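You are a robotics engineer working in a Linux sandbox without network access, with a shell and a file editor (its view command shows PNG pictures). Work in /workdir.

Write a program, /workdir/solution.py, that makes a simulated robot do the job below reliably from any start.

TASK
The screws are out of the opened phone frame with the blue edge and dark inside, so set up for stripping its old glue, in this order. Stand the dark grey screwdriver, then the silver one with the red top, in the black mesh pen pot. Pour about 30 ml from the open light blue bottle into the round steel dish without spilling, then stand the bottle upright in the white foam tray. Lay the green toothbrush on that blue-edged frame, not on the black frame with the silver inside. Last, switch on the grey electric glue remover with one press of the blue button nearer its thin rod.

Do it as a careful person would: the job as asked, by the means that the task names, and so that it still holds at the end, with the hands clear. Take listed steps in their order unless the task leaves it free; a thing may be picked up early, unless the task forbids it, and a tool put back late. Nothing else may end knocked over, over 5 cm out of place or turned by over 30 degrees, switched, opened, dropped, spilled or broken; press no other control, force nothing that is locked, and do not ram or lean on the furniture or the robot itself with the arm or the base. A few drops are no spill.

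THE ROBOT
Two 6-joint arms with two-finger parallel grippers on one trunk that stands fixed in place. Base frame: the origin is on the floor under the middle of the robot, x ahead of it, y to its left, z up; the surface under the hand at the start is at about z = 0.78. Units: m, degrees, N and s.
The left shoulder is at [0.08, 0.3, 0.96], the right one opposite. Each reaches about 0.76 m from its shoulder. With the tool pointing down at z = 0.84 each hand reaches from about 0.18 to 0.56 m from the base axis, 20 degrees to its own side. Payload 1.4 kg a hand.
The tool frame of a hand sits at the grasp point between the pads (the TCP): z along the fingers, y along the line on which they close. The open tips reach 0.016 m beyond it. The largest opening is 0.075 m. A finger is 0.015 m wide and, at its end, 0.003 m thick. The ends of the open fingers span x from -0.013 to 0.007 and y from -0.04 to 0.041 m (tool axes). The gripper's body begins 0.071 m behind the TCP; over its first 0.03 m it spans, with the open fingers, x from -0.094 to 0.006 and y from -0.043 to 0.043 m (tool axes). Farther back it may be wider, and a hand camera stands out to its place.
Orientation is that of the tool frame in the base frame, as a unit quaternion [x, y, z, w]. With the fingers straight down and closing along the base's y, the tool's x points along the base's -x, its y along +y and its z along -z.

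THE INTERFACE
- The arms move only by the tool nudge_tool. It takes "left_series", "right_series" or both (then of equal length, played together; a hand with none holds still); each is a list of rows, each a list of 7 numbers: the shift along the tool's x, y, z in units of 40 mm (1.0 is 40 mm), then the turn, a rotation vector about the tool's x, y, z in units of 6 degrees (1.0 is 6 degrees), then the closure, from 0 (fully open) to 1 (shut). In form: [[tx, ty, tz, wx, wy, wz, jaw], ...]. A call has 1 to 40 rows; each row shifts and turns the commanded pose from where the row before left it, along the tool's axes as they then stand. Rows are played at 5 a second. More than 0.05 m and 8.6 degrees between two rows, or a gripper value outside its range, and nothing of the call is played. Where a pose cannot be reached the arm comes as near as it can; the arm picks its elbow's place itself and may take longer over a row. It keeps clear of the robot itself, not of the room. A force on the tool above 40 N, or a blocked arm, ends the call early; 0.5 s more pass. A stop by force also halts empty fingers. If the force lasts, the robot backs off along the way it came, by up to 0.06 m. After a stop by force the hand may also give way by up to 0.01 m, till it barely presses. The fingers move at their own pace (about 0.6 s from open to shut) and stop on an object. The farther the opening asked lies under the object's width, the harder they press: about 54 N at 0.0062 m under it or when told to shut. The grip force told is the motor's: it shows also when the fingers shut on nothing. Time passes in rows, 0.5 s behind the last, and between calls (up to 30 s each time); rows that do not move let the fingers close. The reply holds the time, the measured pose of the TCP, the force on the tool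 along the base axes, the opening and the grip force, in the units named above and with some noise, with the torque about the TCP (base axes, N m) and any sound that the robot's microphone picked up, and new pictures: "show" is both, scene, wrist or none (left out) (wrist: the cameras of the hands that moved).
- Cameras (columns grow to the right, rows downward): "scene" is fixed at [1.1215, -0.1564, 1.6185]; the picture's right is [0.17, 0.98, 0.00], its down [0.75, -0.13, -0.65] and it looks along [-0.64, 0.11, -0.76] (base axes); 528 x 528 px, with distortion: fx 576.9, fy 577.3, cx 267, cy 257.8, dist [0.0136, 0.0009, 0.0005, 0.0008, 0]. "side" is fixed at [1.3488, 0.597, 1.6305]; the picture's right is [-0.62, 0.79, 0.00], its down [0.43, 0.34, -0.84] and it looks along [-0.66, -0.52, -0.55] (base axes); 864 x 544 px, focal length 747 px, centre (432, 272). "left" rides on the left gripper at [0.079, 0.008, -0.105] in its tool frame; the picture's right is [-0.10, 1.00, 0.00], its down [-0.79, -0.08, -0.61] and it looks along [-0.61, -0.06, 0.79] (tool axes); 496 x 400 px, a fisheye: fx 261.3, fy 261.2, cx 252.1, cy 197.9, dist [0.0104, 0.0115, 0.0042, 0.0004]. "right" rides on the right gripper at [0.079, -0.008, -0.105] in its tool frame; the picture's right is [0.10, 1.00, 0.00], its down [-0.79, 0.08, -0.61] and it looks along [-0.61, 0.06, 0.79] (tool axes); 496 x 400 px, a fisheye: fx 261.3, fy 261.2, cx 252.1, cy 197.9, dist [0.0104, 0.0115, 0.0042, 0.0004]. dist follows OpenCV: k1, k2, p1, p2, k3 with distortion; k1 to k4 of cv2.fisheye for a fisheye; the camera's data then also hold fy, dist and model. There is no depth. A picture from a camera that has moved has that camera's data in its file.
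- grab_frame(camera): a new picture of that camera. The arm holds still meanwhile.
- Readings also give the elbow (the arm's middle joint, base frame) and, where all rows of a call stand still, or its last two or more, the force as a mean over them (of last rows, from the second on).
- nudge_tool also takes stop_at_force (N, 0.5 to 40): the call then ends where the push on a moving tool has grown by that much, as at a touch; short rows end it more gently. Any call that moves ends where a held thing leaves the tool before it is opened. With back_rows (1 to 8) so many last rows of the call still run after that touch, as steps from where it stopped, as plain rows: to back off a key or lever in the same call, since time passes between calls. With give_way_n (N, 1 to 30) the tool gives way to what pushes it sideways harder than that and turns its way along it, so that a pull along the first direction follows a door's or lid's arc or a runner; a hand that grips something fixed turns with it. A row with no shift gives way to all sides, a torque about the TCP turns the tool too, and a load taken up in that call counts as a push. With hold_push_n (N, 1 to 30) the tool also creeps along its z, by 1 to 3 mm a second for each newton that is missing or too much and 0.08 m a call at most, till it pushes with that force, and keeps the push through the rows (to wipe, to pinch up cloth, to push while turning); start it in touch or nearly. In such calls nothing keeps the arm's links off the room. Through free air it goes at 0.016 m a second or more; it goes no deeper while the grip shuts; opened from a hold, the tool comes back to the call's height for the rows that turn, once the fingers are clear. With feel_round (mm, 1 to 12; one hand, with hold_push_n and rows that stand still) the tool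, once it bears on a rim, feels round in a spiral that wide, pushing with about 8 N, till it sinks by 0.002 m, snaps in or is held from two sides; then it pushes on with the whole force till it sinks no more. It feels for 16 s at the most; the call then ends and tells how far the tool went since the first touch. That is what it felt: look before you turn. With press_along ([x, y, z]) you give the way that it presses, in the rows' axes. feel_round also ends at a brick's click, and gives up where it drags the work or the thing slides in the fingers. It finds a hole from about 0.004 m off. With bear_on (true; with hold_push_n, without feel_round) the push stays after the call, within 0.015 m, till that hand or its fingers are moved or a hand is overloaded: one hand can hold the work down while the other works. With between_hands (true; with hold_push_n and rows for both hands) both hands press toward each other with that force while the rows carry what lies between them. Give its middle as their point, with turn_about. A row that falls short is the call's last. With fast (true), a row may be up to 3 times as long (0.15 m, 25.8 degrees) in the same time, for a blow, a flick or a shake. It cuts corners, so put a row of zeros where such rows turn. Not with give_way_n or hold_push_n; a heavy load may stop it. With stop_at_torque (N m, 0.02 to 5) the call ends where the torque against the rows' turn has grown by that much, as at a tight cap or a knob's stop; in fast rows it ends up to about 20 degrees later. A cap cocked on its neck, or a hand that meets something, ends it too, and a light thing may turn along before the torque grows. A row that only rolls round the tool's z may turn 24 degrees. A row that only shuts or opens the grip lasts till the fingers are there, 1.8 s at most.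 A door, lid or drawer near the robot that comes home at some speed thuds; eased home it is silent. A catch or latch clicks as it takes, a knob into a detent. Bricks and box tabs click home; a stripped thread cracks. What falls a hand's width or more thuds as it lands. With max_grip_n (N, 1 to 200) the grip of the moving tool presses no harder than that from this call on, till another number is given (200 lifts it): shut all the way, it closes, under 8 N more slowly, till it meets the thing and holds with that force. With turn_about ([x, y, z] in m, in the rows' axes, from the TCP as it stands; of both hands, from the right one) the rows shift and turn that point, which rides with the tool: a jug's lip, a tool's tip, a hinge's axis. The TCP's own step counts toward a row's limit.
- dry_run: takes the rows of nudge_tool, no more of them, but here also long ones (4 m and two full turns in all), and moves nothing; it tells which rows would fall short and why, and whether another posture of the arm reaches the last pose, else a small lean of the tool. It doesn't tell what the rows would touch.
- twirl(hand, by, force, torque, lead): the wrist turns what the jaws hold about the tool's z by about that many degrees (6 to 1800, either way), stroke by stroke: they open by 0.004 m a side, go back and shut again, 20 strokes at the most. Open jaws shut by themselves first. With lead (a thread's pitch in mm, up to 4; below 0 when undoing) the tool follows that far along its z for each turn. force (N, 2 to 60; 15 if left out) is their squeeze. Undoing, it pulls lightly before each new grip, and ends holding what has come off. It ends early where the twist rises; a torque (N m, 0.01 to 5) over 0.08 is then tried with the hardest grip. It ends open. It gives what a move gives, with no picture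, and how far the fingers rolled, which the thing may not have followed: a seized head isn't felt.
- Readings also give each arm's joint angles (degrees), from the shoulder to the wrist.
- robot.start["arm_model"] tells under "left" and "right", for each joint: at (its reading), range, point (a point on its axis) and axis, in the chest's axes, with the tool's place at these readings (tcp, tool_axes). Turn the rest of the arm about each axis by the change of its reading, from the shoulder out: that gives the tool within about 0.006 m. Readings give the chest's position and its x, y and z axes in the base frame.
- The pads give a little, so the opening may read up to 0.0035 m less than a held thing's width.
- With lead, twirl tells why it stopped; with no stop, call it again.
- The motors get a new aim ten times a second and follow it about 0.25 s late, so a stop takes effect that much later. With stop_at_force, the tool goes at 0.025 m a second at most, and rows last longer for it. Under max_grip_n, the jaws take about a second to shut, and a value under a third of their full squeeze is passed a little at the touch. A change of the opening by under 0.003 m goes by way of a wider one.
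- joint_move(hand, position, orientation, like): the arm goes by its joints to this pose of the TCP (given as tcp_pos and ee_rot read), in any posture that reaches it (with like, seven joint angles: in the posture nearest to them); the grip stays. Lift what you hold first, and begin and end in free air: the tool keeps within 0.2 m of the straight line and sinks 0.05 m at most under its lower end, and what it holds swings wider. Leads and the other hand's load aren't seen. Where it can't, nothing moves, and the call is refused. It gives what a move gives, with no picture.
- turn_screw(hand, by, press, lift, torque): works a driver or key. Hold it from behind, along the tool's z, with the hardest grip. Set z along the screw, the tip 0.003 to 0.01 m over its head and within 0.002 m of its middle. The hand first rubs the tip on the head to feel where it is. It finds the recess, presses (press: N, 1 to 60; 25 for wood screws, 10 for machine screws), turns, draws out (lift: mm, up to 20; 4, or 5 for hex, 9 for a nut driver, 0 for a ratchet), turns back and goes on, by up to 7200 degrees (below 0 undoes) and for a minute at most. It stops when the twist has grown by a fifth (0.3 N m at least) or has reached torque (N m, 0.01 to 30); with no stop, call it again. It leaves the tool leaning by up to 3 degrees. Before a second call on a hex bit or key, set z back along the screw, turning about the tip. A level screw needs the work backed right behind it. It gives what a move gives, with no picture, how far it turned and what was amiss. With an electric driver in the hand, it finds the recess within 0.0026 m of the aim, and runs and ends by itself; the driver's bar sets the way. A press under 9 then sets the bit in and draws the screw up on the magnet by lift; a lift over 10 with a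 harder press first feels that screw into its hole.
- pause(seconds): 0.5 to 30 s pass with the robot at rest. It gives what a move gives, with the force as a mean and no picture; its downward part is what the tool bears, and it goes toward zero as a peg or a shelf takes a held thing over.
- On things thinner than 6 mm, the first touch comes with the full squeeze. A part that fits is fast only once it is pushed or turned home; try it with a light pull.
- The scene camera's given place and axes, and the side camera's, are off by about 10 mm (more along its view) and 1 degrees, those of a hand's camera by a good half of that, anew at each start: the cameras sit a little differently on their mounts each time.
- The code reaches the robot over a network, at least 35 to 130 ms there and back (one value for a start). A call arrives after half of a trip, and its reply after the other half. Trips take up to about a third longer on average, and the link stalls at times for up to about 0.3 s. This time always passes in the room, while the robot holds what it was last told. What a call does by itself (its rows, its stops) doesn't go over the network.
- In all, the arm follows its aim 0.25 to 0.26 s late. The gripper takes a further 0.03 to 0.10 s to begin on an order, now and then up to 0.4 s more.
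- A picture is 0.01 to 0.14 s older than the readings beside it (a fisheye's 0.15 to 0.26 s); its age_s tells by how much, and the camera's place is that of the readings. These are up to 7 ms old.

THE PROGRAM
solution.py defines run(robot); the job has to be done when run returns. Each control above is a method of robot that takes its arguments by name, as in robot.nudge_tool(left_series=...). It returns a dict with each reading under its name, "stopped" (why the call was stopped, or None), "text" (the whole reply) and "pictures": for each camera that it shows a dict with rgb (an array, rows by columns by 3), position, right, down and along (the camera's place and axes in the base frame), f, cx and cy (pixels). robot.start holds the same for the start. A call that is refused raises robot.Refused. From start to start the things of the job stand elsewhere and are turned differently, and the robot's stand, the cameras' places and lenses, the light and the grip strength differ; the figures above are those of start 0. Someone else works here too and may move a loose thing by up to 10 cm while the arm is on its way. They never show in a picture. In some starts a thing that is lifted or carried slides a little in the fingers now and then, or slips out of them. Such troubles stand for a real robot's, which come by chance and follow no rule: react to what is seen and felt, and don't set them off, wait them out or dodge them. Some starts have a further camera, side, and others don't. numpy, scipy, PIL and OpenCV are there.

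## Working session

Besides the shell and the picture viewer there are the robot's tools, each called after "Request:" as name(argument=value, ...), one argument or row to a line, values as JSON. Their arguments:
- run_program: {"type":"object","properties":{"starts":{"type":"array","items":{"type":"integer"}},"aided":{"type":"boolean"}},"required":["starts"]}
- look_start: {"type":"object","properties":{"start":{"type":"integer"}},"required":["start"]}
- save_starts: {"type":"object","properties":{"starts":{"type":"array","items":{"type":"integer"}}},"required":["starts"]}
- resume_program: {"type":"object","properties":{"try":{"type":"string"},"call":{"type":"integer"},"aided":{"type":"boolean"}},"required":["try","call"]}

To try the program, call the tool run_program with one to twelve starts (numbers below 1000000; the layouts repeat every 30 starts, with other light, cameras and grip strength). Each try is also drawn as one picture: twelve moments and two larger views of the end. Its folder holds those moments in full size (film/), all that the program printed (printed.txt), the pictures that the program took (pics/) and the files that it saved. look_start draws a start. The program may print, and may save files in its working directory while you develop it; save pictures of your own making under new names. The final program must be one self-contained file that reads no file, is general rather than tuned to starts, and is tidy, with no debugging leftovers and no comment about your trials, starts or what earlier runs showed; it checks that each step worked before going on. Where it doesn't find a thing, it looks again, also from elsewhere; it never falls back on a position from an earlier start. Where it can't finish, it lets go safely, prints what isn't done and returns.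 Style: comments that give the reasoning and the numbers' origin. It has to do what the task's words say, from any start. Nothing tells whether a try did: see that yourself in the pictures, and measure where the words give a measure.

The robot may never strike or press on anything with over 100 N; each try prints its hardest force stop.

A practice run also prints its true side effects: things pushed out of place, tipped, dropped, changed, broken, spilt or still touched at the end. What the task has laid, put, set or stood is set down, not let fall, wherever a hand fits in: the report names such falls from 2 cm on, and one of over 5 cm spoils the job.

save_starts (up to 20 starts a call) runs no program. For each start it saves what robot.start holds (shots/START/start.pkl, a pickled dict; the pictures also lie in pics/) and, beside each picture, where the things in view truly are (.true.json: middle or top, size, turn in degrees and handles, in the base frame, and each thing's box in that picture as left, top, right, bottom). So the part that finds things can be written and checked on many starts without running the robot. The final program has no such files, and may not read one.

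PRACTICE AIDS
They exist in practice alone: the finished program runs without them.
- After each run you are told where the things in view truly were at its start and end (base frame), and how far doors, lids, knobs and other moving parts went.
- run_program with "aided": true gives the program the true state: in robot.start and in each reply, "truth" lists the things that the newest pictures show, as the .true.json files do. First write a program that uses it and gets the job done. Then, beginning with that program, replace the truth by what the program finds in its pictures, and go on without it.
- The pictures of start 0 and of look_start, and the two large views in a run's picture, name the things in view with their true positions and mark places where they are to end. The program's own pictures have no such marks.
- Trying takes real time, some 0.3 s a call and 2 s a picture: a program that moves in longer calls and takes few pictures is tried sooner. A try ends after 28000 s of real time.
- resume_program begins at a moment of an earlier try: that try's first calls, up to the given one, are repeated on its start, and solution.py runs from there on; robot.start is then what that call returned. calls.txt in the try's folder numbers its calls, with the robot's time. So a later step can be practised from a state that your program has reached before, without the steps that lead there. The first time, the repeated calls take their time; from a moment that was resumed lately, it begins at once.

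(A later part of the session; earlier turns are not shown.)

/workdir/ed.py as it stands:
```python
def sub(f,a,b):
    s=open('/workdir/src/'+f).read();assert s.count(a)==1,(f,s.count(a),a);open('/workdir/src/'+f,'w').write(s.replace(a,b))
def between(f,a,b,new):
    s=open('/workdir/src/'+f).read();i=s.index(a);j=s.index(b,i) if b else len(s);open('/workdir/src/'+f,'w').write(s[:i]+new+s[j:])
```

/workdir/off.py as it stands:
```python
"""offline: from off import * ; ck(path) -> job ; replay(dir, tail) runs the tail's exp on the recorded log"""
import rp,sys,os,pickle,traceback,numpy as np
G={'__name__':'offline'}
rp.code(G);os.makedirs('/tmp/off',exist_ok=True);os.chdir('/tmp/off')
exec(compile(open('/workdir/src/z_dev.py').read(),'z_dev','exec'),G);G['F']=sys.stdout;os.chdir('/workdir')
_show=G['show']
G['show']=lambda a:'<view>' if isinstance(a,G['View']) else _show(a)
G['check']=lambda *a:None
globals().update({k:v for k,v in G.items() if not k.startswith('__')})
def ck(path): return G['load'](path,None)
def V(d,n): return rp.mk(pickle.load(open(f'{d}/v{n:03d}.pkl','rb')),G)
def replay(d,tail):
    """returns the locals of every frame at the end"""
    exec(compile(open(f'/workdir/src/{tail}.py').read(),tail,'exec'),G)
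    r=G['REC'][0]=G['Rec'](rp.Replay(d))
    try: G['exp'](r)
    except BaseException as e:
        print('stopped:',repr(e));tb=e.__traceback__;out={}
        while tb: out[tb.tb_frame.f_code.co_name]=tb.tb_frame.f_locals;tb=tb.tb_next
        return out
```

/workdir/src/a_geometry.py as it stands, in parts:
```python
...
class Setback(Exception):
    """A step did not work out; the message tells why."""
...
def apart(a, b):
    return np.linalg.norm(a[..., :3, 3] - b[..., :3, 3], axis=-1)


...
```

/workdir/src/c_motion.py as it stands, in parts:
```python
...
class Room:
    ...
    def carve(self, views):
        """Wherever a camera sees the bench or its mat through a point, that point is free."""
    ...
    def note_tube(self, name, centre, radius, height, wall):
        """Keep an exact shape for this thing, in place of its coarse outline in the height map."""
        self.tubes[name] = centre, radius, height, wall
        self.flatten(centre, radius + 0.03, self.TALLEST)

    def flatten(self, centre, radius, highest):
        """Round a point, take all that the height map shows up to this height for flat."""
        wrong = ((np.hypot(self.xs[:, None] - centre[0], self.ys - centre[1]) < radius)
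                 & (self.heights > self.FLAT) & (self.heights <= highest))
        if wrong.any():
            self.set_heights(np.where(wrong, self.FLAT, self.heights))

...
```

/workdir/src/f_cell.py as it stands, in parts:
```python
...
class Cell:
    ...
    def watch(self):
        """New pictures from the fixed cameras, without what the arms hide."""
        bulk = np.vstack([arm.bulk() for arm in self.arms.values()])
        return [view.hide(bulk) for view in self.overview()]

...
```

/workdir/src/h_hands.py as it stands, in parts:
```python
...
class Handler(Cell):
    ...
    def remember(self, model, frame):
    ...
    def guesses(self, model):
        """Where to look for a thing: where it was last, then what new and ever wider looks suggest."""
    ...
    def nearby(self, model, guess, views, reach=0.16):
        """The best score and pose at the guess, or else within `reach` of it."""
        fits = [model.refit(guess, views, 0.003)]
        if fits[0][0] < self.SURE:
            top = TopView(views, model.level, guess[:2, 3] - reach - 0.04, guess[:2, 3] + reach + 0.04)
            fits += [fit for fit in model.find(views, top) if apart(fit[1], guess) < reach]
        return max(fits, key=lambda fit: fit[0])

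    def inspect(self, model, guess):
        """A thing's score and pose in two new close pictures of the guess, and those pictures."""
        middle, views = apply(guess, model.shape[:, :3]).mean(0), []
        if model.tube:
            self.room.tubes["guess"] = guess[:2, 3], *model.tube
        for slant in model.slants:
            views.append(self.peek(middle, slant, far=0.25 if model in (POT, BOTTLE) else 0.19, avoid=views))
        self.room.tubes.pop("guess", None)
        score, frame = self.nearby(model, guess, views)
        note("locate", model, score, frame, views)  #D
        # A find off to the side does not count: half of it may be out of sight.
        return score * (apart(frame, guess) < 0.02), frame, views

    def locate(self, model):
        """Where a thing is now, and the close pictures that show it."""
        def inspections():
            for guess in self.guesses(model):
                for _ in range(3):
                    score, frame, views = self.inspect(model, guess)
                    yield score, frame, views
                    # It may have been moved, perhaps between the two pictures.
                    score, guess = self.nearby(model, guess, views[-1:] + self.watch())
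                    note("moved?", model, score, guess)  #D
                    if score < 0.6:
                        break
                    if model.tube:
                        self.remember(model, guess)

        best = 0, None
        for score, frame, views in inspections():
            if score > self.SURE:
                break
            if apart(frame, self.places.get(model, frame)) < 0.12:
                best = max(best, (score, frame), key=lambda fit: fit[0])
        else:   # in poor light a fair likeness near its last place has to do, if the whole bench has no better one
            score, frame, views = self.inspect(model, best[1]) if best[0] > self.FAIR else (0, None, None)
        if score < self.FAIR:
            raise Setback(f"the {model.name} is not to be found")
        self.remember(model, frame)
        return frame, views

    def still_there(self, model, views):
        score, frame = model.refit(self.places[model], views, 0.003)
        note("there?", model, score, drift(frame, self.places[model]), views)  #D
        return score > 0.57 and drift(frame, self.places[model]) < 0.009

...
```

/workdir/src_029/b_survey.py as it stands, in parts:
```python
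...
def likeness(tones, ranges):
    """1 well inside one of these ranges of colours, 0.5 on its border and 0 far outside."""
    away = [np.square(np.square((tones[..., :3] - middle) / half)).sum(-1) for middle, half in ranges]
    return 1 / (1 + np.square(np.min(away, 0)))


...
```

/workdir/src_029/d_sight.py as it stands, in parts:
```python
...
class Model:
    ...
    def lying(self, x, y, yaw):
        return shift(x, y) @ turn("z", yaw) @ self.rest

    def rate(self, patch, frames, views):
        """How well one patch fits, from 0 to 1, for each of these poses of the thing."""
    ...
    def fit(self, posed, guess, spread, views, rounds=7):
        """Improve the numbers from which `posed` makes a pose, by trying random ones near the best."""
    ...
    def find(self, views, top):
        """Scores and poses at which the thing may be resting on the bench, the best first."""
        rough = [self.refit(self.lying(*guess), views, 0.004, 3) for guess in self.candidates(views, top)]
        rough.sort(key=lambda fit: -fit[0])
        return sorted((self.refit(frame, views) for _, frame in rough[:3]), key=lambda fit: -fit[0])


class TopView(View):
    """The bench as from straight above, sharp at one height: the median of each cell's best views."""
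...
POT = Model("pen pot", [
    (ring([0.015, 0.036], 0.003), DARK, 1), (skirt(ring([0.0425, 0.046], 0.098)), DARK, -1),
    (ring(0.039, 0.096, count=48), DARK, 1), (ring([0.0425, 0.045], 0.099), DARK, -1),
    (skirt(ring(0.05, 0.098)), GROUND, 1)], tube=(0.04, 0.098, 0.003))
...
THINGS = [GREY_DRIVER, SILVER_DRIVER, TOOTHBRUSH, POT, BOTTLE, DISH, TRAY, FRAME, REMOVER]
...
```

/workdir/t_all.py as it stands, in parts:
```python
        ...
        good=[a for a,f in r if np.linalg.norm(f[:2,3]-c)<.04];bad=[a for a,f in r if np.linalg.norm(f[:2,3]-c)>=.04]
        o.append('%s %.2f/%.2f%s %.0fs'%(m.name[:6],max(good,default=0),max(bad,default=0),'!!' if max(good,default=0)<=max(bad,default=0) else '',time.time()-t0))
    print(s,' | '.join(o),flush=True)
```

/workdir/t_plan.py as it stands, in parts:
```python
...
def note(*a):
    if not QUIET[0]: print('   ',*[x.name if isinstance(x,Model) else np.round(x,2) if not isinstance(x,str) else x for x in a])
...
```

View /workdir/view/s.png

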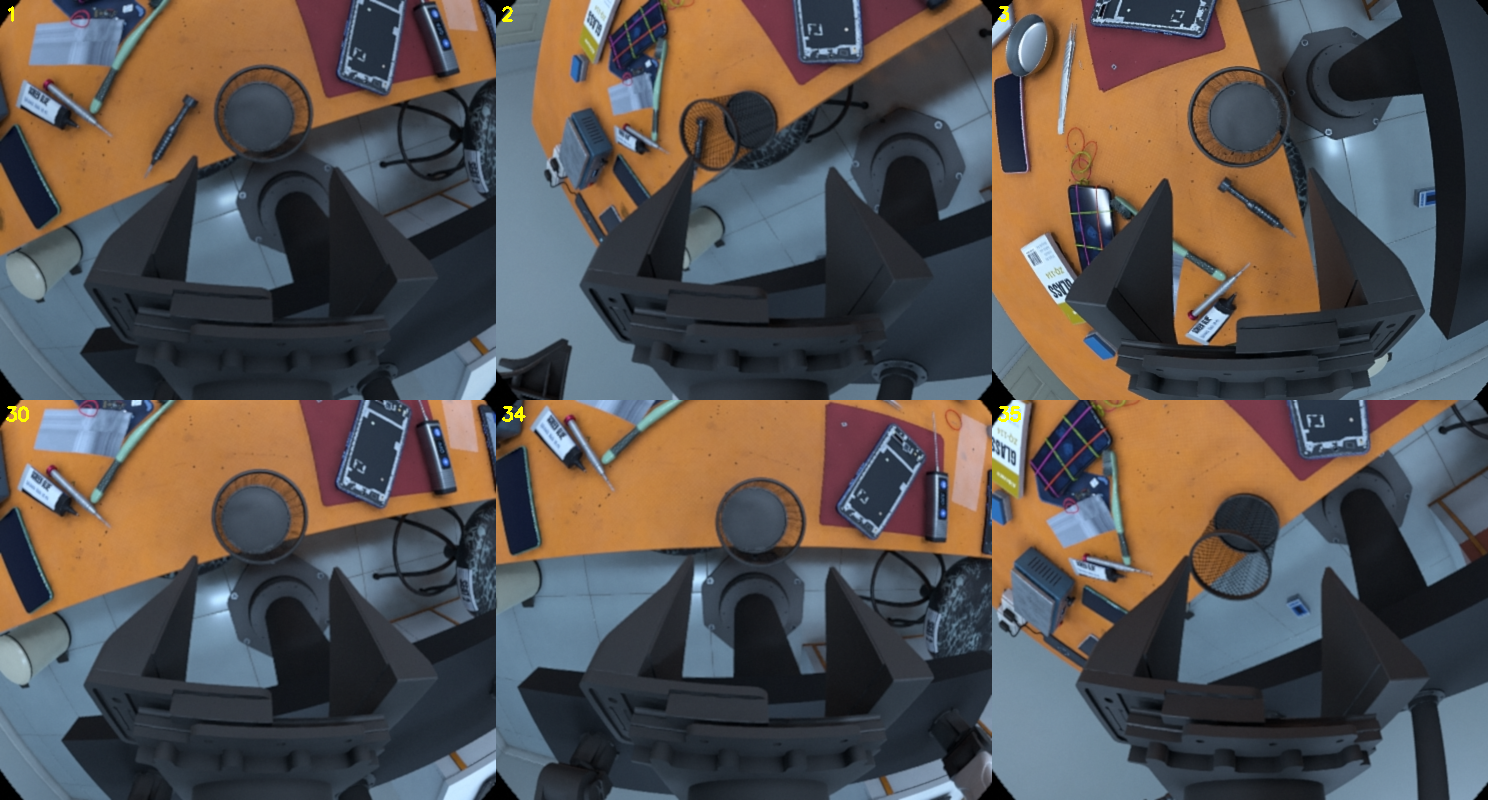

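View /workdir/view/m.png

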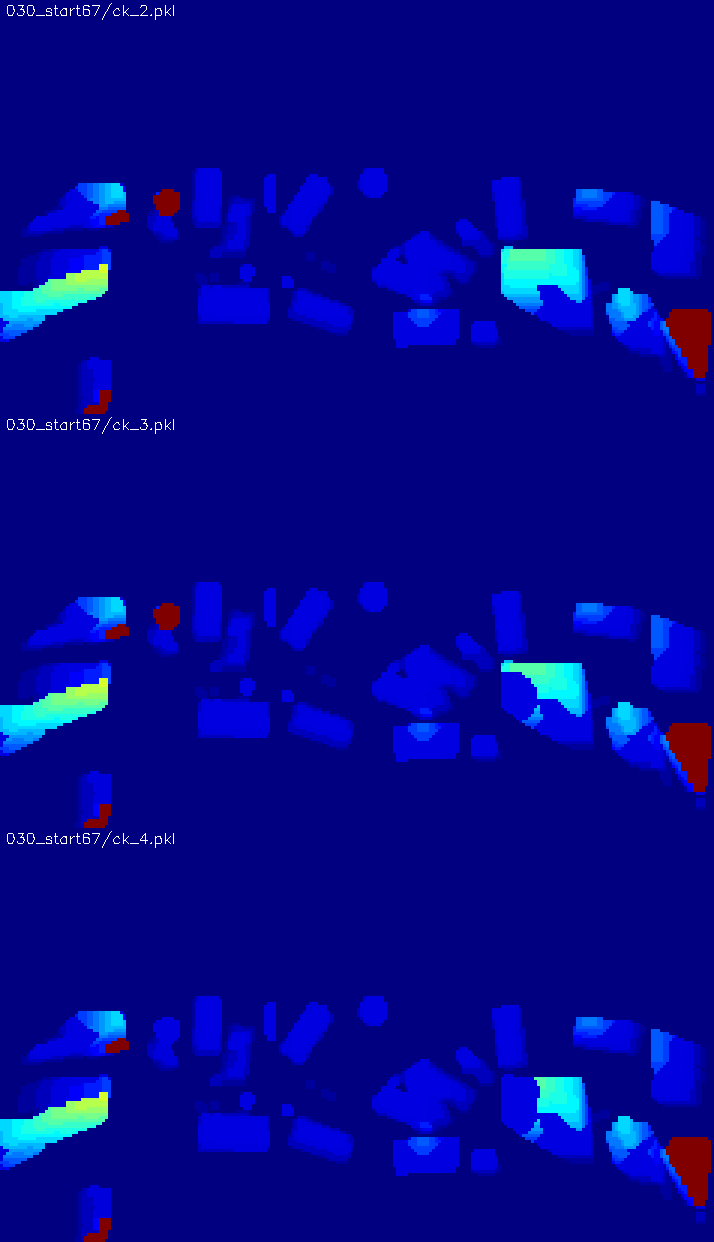

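```bash
cd /workdir && cat > t_pot3.py <<'EOF'
from off import *
import re,glob
G['note']=lambda *a:None
d='runs/030_start67';rows=[]
for l in open(d+'/out.txt'):
    m=re.search(r'locate pen pot (\S+) \((\S+) (\S+) .*<v(\d+) \w+> <v(\d+)',l)
    if m:
        f=POT.lying(float(m[2])/1e3,float(m[3])/1e3,0);vs=[V(d,int(m[4])),V(d,int(m[5]))]
        print(m[1],m[2],m[3],np.round([POT.rate(p,f[None],vs)[0] for p in POT.patches],2))
EOF
python3 t_pot3.py | awk 'NR<9 || $2>390 || $2<380'
cat > t_stock.py <<'EOF'
from off import *
import glob
G['note']=lambda *a:None
for p in sorted(glob.glob(sys.argv[1])):
    job=ck(p);views=job.survey.views;job.room.carve(views);h=job.room.heights;R=job.room
    tops={lv:TopView(views,lv,*job.EXTENT) for lv in {m.level for m in THINGS}};s=''
    for m in THINGS:
        f=m.find(views,tops[m.level]);far=[x for x in f[1:] if apart(x[1],f[0][1])>.05]
        s+=' %s %.2f/%.2f'%(m.name.split()[0][:4],f[0][0],far[0][0] if far else 0)
        if m.tube: s+='[%d]'%(1000*h[np.hypot(R.xs[:,None]-f[0][1][0,3],R.ys-f[0][1][1,3])<m.tube[0]+.03].max())
    print(p[5:16],s,flush=True)
EOF
(timeout 500 python3 t_stock.py 'runs/030*/ck_2.pkl' > /tmp/p1.txt 2>&1 & timeout 500 python3 t_stock.py 'runs/029*/ck_2.pkl' > /tmp/p2.txt 2>&1; wait); cat /tmp/p1.txt /tmp/p2.txt
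```

```text
0.7892 383.5 41.0 [0.98 0.78 0.9  0.67 0.69]
0.7992 382.9 41.2 [0.97 0.79 0.92 0.67 0.72]
0.8207 382.7 41.1 [0.97 0.82 0.86 0.73 0.76]
0.7775 383.7 41.5 [0.98 0.78 0.93 0.63 0.68]
0.7690 384.3 41.6 [0.97 0.75 0.85 0.65 0.7 ]
0.7393 383.4 42.1 [0.98 0.73 0.94 0.56 0.64]
0.6838 691.0 498.9 [0.35 0.73 0.57 0.4  0.51]
0.5318 431.6 379.3 [0.33 0.91 0.39 0.74 0.8 ]
0.6131 362.8 -399.0 [0.63 0.77 0.58 0.51 0.62]
0.5874 365.1 -395.9 [0.6  0.85 0.35 0.76 0.6 ]
0.7326 641.3 408.8 [0.55 0.95 0.59 0.58 0.97]
0.3950 652.1 421.3 [0.2  0.92 0.24 0.84 0.55]
0.4875 570.0 401.3 [0.43 0.81 0.39 0.66 0.36]
0.6093 514.1 412.7 [0.52 0.86 0.45 0.7  0.63]
0.5019 597.0 409.4 [0.4  0.82 0.33 0.69 0.51]
0.5666 454.1 -406.3 [0.43 0.86 0.34 0.8  0.73]
0.6127 443.1 -506.1 [0.58 0.76 0.53 0.56 0.67]
0.6471 318.0 -601.8 [0.73 0.76 0.52 0.57 0.72]
0.7163 427.4 -101.7 [0.7  0.87 0.64 0.57 0.89]
030_start45  dark 0.84/0.69 silv 0.91/0.68 gree 0.91/0.53 pen 0.79/0.00[25] ligh 0.91/0.00[136] stee 0.88/0.00[128] whit 0.91/0.00 blue 0.87/0.00 glue 0.78/0.57
030_start53  dark 0.91/0.65 silv 0.80/0.66 gree 0.90/0.00 pen 0.79/0.68[25] ligh 0.88/0.70[128] stee 0.86/0.00[25] whit 0.94/0.00 blue 0.92/0.61 glue 0.90/0.52
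030_start60  dark 0.82/0.65 silv 0.87/0.66 gree 0.92/0.61 pen 0.78/0.66[25] ligh 0.92/0.66[120] stee 0.88/0.00[25] whit 0.84/0.00 blue 0.95/0.00 glue 0.94/0.57
030_start62  dark 0.80/0.71 silv 0.89/0.64 gree 0.91/0.00 pen 0.79/0.67[25] ligh 0.91/0.68[128] stee 0.88/0.00[25] whit 0.84/0.00 blue 0.92/0.00 glue 0.95/0.66
030_start67  dark 0.86/0.66 silv 0.94/0.66 gree 0.93/0.48 pen 0.75/0.66[25] ligh 0.87/0.66[128] stee 0.89/0.00[25] whit 0.85/0.00 blue 0.81/0.00 glue 0.91/0.62
030_start69  dark 0.82/0.66 silv 0.92/0.65 gree 0.92/0.48 pen 0.83/0.64[25] ligh 0.92/0.00[128] stee 0.89/0.00[25] whit 0.86/0.00 blue 0.87/0.00 glue 0.89/0.51
030_start80  dark 0.87/0.71 silv 0.93/0.66 gree 0.93/0.49 pen 0.84/0.00[25] ligh 0.93/0.00[128] stee 0.86/0.00[25] whit 0.82/0.00 blue 0.89/0.00 glue 0.94/0.59
030_start87  dark 0.91/0.71 silv 0.88/0.65 gree 0.92/0.43 pen 0.83/0.66[25] ligh 0.92/0.65[128] stee 0.88/0.76[56] whit 0.88/0.00 blue 0.94/0.00 glue 0.90/0.57
029_start45  dark 0.83/0.70 silv 0.93/0.68 gree 0.91/0.00 pen 0.79/0.00[25] ligh 0.95/0.69[128] stee 0.89/0.74[56] whit 0.91/0.00 blue 0.85/0.00 glue 0.83/0.56
029_start46  dark 0.84/0.69 silv 0.91/0.67 gree 0.90/0.46 pen 0.83/0.68[25] ligh 0.85/0.00[128] stee 0.89/0.00[25] whit 0.89/0.00 blue 0.91/0.00 glue 0.90/0.62
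029_start51  dark 0.87/0.66 silv 0.89/0.66 gree 0.94/0.00 pen 0.85/0.66[25] ligh 0.95/0.66[128] stee 0.87/0.00[56] whit 0.89/0.00 blue 0.87/0.00 glue 0.91/0.59
029_start53  dark 0.92/0.68 silv 0.82/0.67 gree 0.92/0.00 pen 0.82/0.68[25] ligh 0.89/0.67[136] stee 0.89/0.00[56] whit 0.96/0.00 blue 0.85/0.00 glue 0.93/0.61
029_start54  dark 0.83/0.71 silv 0.93/0.66 gree 0.94/0.00 pen 0.78/0.66[25] ligh 0.94/0.67[128] stee 0.87/0.73[25] whit 0.86/0.00 blue 0.91/0.00 glue 0.94/0.56
029_start55  dark 0.82/0.69 silv 0.86/0.65 gree 0.92/0.39 pen 0.84/0.66[25] ligh 0.93/0.64[128] stee 0.85/0.74[128] whit 0.87/0.00 blue 0.94/0.00 glue 0.92/0.60
029_start57  dark 0.91/0.71 silv 0.90/0.68 gree 0.94/0.00 pen 0.86/0.63[25] ligh 0.93/0.66[128] stee 0.91/0.00[25] whit 0.86/0.00 blue 0.95/0.00 glue 0.93/0.60
029_start58  dark 0.84/0.69 silv 0.82/0.67 gree 0.90/0.00 pen 0.81/0.69[25] ligh 0.92/0.00[128] stee 0.86/0.00[25] whit 0.91/0.00 blue 0.96/0.64 glue 0.88/0.57
```

```bash
cd /workdir && cat > /tmp/e5.py <<'EOF'
from ed import *
sub('c_motion.py','''        self.flatten(centre, radius + 0.03, self.TALLEST)
''','''        self.flatten(centre, radius + 0.03, height + 0.04)   # what is taller than that is something else
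''')
between('h_hands.py','    def locate(self, model):','    def still_there(','''    def locate(self, model):
        """Where a thing is now, and the close pictures that show it."""
        def inspections():
            for guess in self.guesses(model):
                for _ in range(3):
                    score, frame, views = self.inspect(model, guess)
                    yield score, frame, views
                    # It may have been moved, perhaps between the two pictures.
                    score, guess = self.nearby(model, guess, views[-1:] + self.watch())
                    note("moved?", model, score, guess)  #D
                    if score < 0.6:
                        break

        # Poor light or the dark floor behind the bench's edge can leave no more than a fair likeness. That
        # will do at the thing's last place, and within a shove of it if the whole bench has nothing better.
        best = 0, None
        for score, frame, views in inspections():
            moved = apart(frame, self.places[model]) if model in self.places else 0.1
            if score > (self.FAIR if moved < 0.012 else self.SURE):
                break
            best = max(best, (score * (moved < 0.12), frame), key=lambda fit: fit[0])
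        else:
            score, frame, views = self.inspect(model, best[1]) if best[0] > self.FAIR else (0, None, None)
        self.room.tubes.pop("guess", None)
        if score < self.FAIR:
            raise Setback(f"the {model.name} is not to be found")
        self.remember(model, frame)
        return frame, views

''')
sub('h_hands.py','''        self.room.tubes.pop("guess", None)
        score, frame = self.nearby(model, guess, views)
''','''        score, frame = self.nearby(model, guess, views)
''')
EOF
PYTHONPATH=. python3 /tmp/e5.py
for s in 45 53; do echo "== $s"; grep -v 'held\]' runs/030_start$s/out.txt | grep -B7 -A2 SETBACK | cut -c1-170; done; python3 t_pourlog.py runs/030_start*
```

```text
== 45
 145   87  767 swing -12.0000 0.5762 0.0053 <v047 right> <v048 scene>
 148   87  777 put silver screwdriver 0.0010 0.0086 <v049 right>
 149   87  778 there? pen pot 0.7041 0.0161 <v050 right> <v051 scene>
   [truth] grey precision screwdriver [0.296, -0.274, 0.831] -> [0.291, -0.269, 0.829] 131.0 57 call 150
 154   88  795 in pot silver screwdriver 0.8253 [-0.561  0.535  0.03 ] (309.2 -284.5 780.0 |0) <v052 right>
== checkpoint 4 call 154 rss 399
 158   90  813 locate steel dish 0.8957 (339.3 -583.5 780.0 |0) <v053 right> <v054 right>
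 162   93  834 SETBACK the right arm did not finish its move (held back) 
 167   95  859 locate steel dish 0.9297 (340.4 -583.7 780.0 |0) <v055 right> <v056 right>
   [truth] contact cleaner can [-0.042, -0.663, 0.897] -> [-0.036, -0.667, 0.896] 109.0 0 call 170
--
== checkpoint 7 call 376 rss 404
 380  138 1937 locate glue remover 0.8994 (172.7 -481.3 780.0 |-41) <v144 right> <v145 right>
 380  138 1937 display 1.0000
 381  138 1943 plan left -11.0011 [-1.577  0.    -0.002]
 381  141 1946 plan right 0.2001 [-2.442  0.009  0.098]
 383  142 1955 near pen pot 0.2979 0.5891 0.0045
 384  142 1958 hover glue remover 0.5647 (172.6 -484.7 780.0 |-41) 0.0035 <v146 right>
 384  142 1958 SETBACK the glue remover is no longer where it was 
 391  144 1986 locate glue remover 0.9297 (172.0 -480.0 780.0 |-41) <v147 right> <v148 right>
 391  144 1986 display 0.9834
== 53
 194  126 1034 slide 0.6338 (0.4 0.0 -0.1 |0) -1.0813
 195  126 1036 there? white foam tray 0.9481 0.0063 <v071 right> <v072 scene>
 200  126 1047 put light blue bottle 0.0053 0.0357 <v073 right>
 201  126 1048 there? white foam tray 0.9117 0.0058 <v074 right> <v075 scene>
 208  129 1068 rests light blue bottle 0.6851 (790.6 -237.7 784.0 |0) 0.7742 (762.3 -221.7 780.0 |-89) [0.016 0.028] <v076 right>
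 210  132 1081 rests light blue bottle 0.7072 (641.1 -62.5 784.0 |0) 0.6633 (738.5 -349.1 780.0 |74) [0.248 0.173] <v077 right>
 212  135 1095 rests light blue bottle 0.7665 (633.2 -93.7 784.0 |0) 0.8617 (705.2 -219.6 780.0 |-89) [-0.127 -0.071] <v078 right>
 212  135 1095 SETBACK the light blue bottle is not to be seen at the white foam tray 
 215  136 1109 rests light blue bottle 0.8381 (708.4 -191.6 784.0 |31) 0.9162 (705.2 -221.2 780.0 |-90) [-0.03   0.003] <v079 left>
== checkpoint 6 call 215 rss 395
 219  140 1126 locate blue-edged phone frame 0.9444 (431.1 -29.9 780.0 |-33) <v080 left> <v081 left>
 221  141 1138 SETBACK the left arm did not finish its move (held back) 
 226  144 1157 locate blue-edged phone frame 0.9215 (431.1 -29.3 780.0 |-33) <v082 right> <v083 right>
 231  148 1176 locate green toothbrush 0.9651 (511.0 268.8 786.0 |-55) <v084 left> <v085 left>
== runs/030_start45
gauge 0.0 1.000 slides ['-0.9', '-0.1'] v066
  true 80 believed 82.8 [0.006 0.008 0.088] gauge 0.0 0.999 slides ['-1.5', '-4.3'] v073
  true 81 believed 81.8 [0.005 0.006 0.089] gauge 0.3 1.000 slides ['0.5', '-0.4'] v080
  true 84 believed 85.0 [0.005 0.006 0.088] gauge 3.3 1.000 slides ['0.1', '-0.4'] v087
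  true 88 believed 88.5 [0.005 0.006 0.089] gauge 10.8 0.982 slides ['0.6', '-2.1'] v094
  true 89 believed 92.0 [0.005 0.005 0.089] gauge 18.4 0.969 slides ['-1.0', '-5.9'] v101
  true 87 believed 88.5 [0.005 0.006 0.087] gauge 20.2 0.965 slides ['0.5', '-0.6'] v108
  true 89 believed 90.5 [0.005 0.006 0.088] gauge 23.4 0.981 slides ['0.5', '-0.9'] v115
  true 90 believed 91.8 [0.005 0.003 0.089] gauge 28.1 0.994 slides ['0.7', '-0.7'] v122
== runs/030_start53
gauge 0.0 1.000 slides ['-2.6', '1.0'] v048
  true 85 believed 83.1 [-0.002  0.011  0.088] gauge 0.7 0.999 slides ['1.0', '1.3'] v055
  true 88 believed 86.4 [-0.002  0.01   0.081] gauge 23.4 0.960 slides ['1.5', '0.8'] v062
  true 90 believed 87.7 [-0.001  0.011  0.083] gauge 28.5 0.977 slides ['2.2', '0.9'] v069
== runs/030_start60
gauge 0.0 1.000 slides ['-0.1', '0.6'] v048
  true 83 believed 83.1 [-0.002  0.01   0.092] gauge 5.3 1.000 slides ['0.5', '0.3'] v055
  true 87 believed 87.2 [-0.002  0.01   0.09 ] gauge 8.2 0.961 slides ['-0.1', '0.1'] v062
  true 91 believed 90.8 [-0.001  0.009  0.094] gauge 30.4 0.974 slides ['0.1', '0.0'] v069
== runs/030_start62
gauge 0.0 1.000 slides ['-0.5', '1.5'] v050
  true 83 believed 82.9 [ 0.004 -0.009  0.086] gauge 2.2 1.000 slides ['-0.4', '1.0'] v057
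  true 86 believed 86.3 [ 0.003 -0.01   0.086] gauge 9.5 0.984 slides ['1.3', '0.7'] v064
  true 90 believed 89.9 [ 0.004 -0.009  0.084] gauge 27.1 0.977 slides ['-0.1', '0.0'] v071
  true 91 believed 90.5 [ 0.005 -0.009  0.084] gauge 32.3 0.970 slides ['-0.0', '0.3'] v078
== runs/030_start67
gauge 0.0 1.000 slides ['-0.5', '1.9'] v123
  true 84 believed 83.1 [ 0.002 -0.008  0.087] gauge 0.0 1.000 slides ['0.5', '1.9'] v130
  true 87 believed 86.7 [ 0.004 -0.009  0.087] gauge 17.5 0.967 slides ['0.3', '2.2'] v137
  true 90 believed 89.2 [ 0.003 -0.008  0.088] gauge 25.7 0.987 slides ['0.4', '1.9'] v144
  true 91 believed 89.9 [ 0.004 -0.008  0.089] gauge 31.4 0.983 slides ['0.7', '2.0'] v151
== runs/030_start69
gauge 0.0 1.000 slides ['-0.1', '-0.0'] v055
  true 83 believed 82.7 [ 0.005 -0.009  0.089] gauge 0.0 0.999 slides ['0.5', '0.2', '0.1'] v063
  true 86 believed 86.2 [ 0.004 -0.009  0.084] gauge 9.5 0.996 slides ['0.2', '-0.3'] v070
  true 90 believed 89.6 [ 0.004 -0.008  0.084] gauge 26.7 0.992 slides ['0.8', '0.4'] v077
  true 90 believed 90.1 [ 0.004 -0.01   0.082] gauge 30.0 0.988 slides ['0.6', '0.4'] v084
== runs/030_start80
gauge 0.0 1.000 slides ['-1.2', '-0.5'] v059
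  true 83 believed 82.9 [ 0.003 -0.011  0.086] gauge 0.0 0.999 slides ['0.4', '-0.9'] v066
  true 86 believed 86.2 [ 0.003 -0.01   0.078] gauge 9.9 0.988 slides ['0.6', '-0.9'] v073
  true 90 believed 89.8 [ 0.004 -0.008  0.078] gauge 26.7 0.990 slides ['0.7', '-1.0'] v080
  true 90 believed 90.3 [ 0.005 -0.009  0.077] gauge 26.2 0.991 slides ['0.1', '-0.8'] v087
  true 92 believed 92.1 [ 0.004 -0.008  0.078] gauge 34.3 0.980 slides ['-0.3', '-1.0'] v094
== runs/030_start87
gauge 0.0 1.000 slides ['-1.2', '-0.2'] v048
  true 82 believed 82.8 [-0.003  0.01   0.089] gauge 0.3 1.000 slides ['0.3', '0.1'] v055
  true 86 believed 86.6 [-0.003  0.008  0.086] gauge 9.5 0.993 slides ['0.4', '0.2'] v062
  true 90 believed 90.3 [-0.002  0.008  0.089] gauge 28.5 0.982 slides ['0.6', '-0.2'] v069
```

```bash
cd /workdir; ls; ls runs | tail -5; wc -l src/*.py; cat build.sh
```

```text
__pycache__
ana.py
ana2.py
boxfit.py
build.sh
crop.py
dishcrop.py
ed.py
geo.py
grip.py
gt.pkl
kin.py
mem.txt
mock.py
o0.txt
o1.txt
off.py
p.out
pics
probe.npz
rp.py
runs
sfm.py
sheet.py
shots
solution.py
src
src_028
src_029
src_old
start0
t_all.py
t_bcol.py
t_bot.py
t_bv.py
t_cal.py
t_chk.py
t_chk2.py
t_close.py
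t_col.py
t_dbg.py
t_det.py
t_dish.py
t_disp.py
t_entry.py
t_false.py
t_gauge.py
t_gt.py
t_hand.py
t_held.py
t_hm.py
t_hm2.py
t_hm3.py
t_hov.py
t_hov2.py
t_kin.py
t_lev.py
t_lev2.py
t_lev3.py
t_map.py
t_mem.py
t_ortho.py
t_ov.py
t_peek.py
t_plan.py
t_pot2.py
t_pot3.py
t_potcrop.py
t_pourlog.py
t_probe.py
t_probe2.py
t_prof.py
t_rect.py
t_sag.py
t_seq.py
t_sl2.py
t_sl3.py
t_sl4.py
t_slide.py
t_stock.py
t_sum.py
t_sur.py
t_sw.py
t_sw2.py
t_sw3.py
t_sw4.py
t_sw5.py
t_tie.py
t_tip.py
t_tone.py
t_top.py
t_tr.py
t_tr2.py
t_tr3.py
t_tr4.py
t_tr5.py
t_tr6.py
t_turn.py
t_turn2.py
t_why.py
tab.py
tab2.py
view
030_start62
030_start67
030_start69
030_start80
030_start87
   210 src/a_geometry.py
   355 src/b_survey.py
   360 src/c_motion.py
   270 src/d_sight.py
   129 src/e_gauge.py
   131 src/f_cell.py
   168 src/g_ways.py
   331 src/h_hands.py
   259 src/i_job.py
    26 src/z_cal.py
    83 src/z_dev.py
     1 src/z_full.py
     4 src/z_noside.py
    14 src/z_p15.py
     7 src/z_res.py
  2348 total
#!/bin/bash
cd /workdir
if [ -n "$1" ]; then cat src/[a-y]_*.py src/z_dev.py src/$1.py > solution.py; else cat src/[a-y]_*.py | grep -v '#D$' > solution.py; fi
python3 -m py_compile solution.py
```

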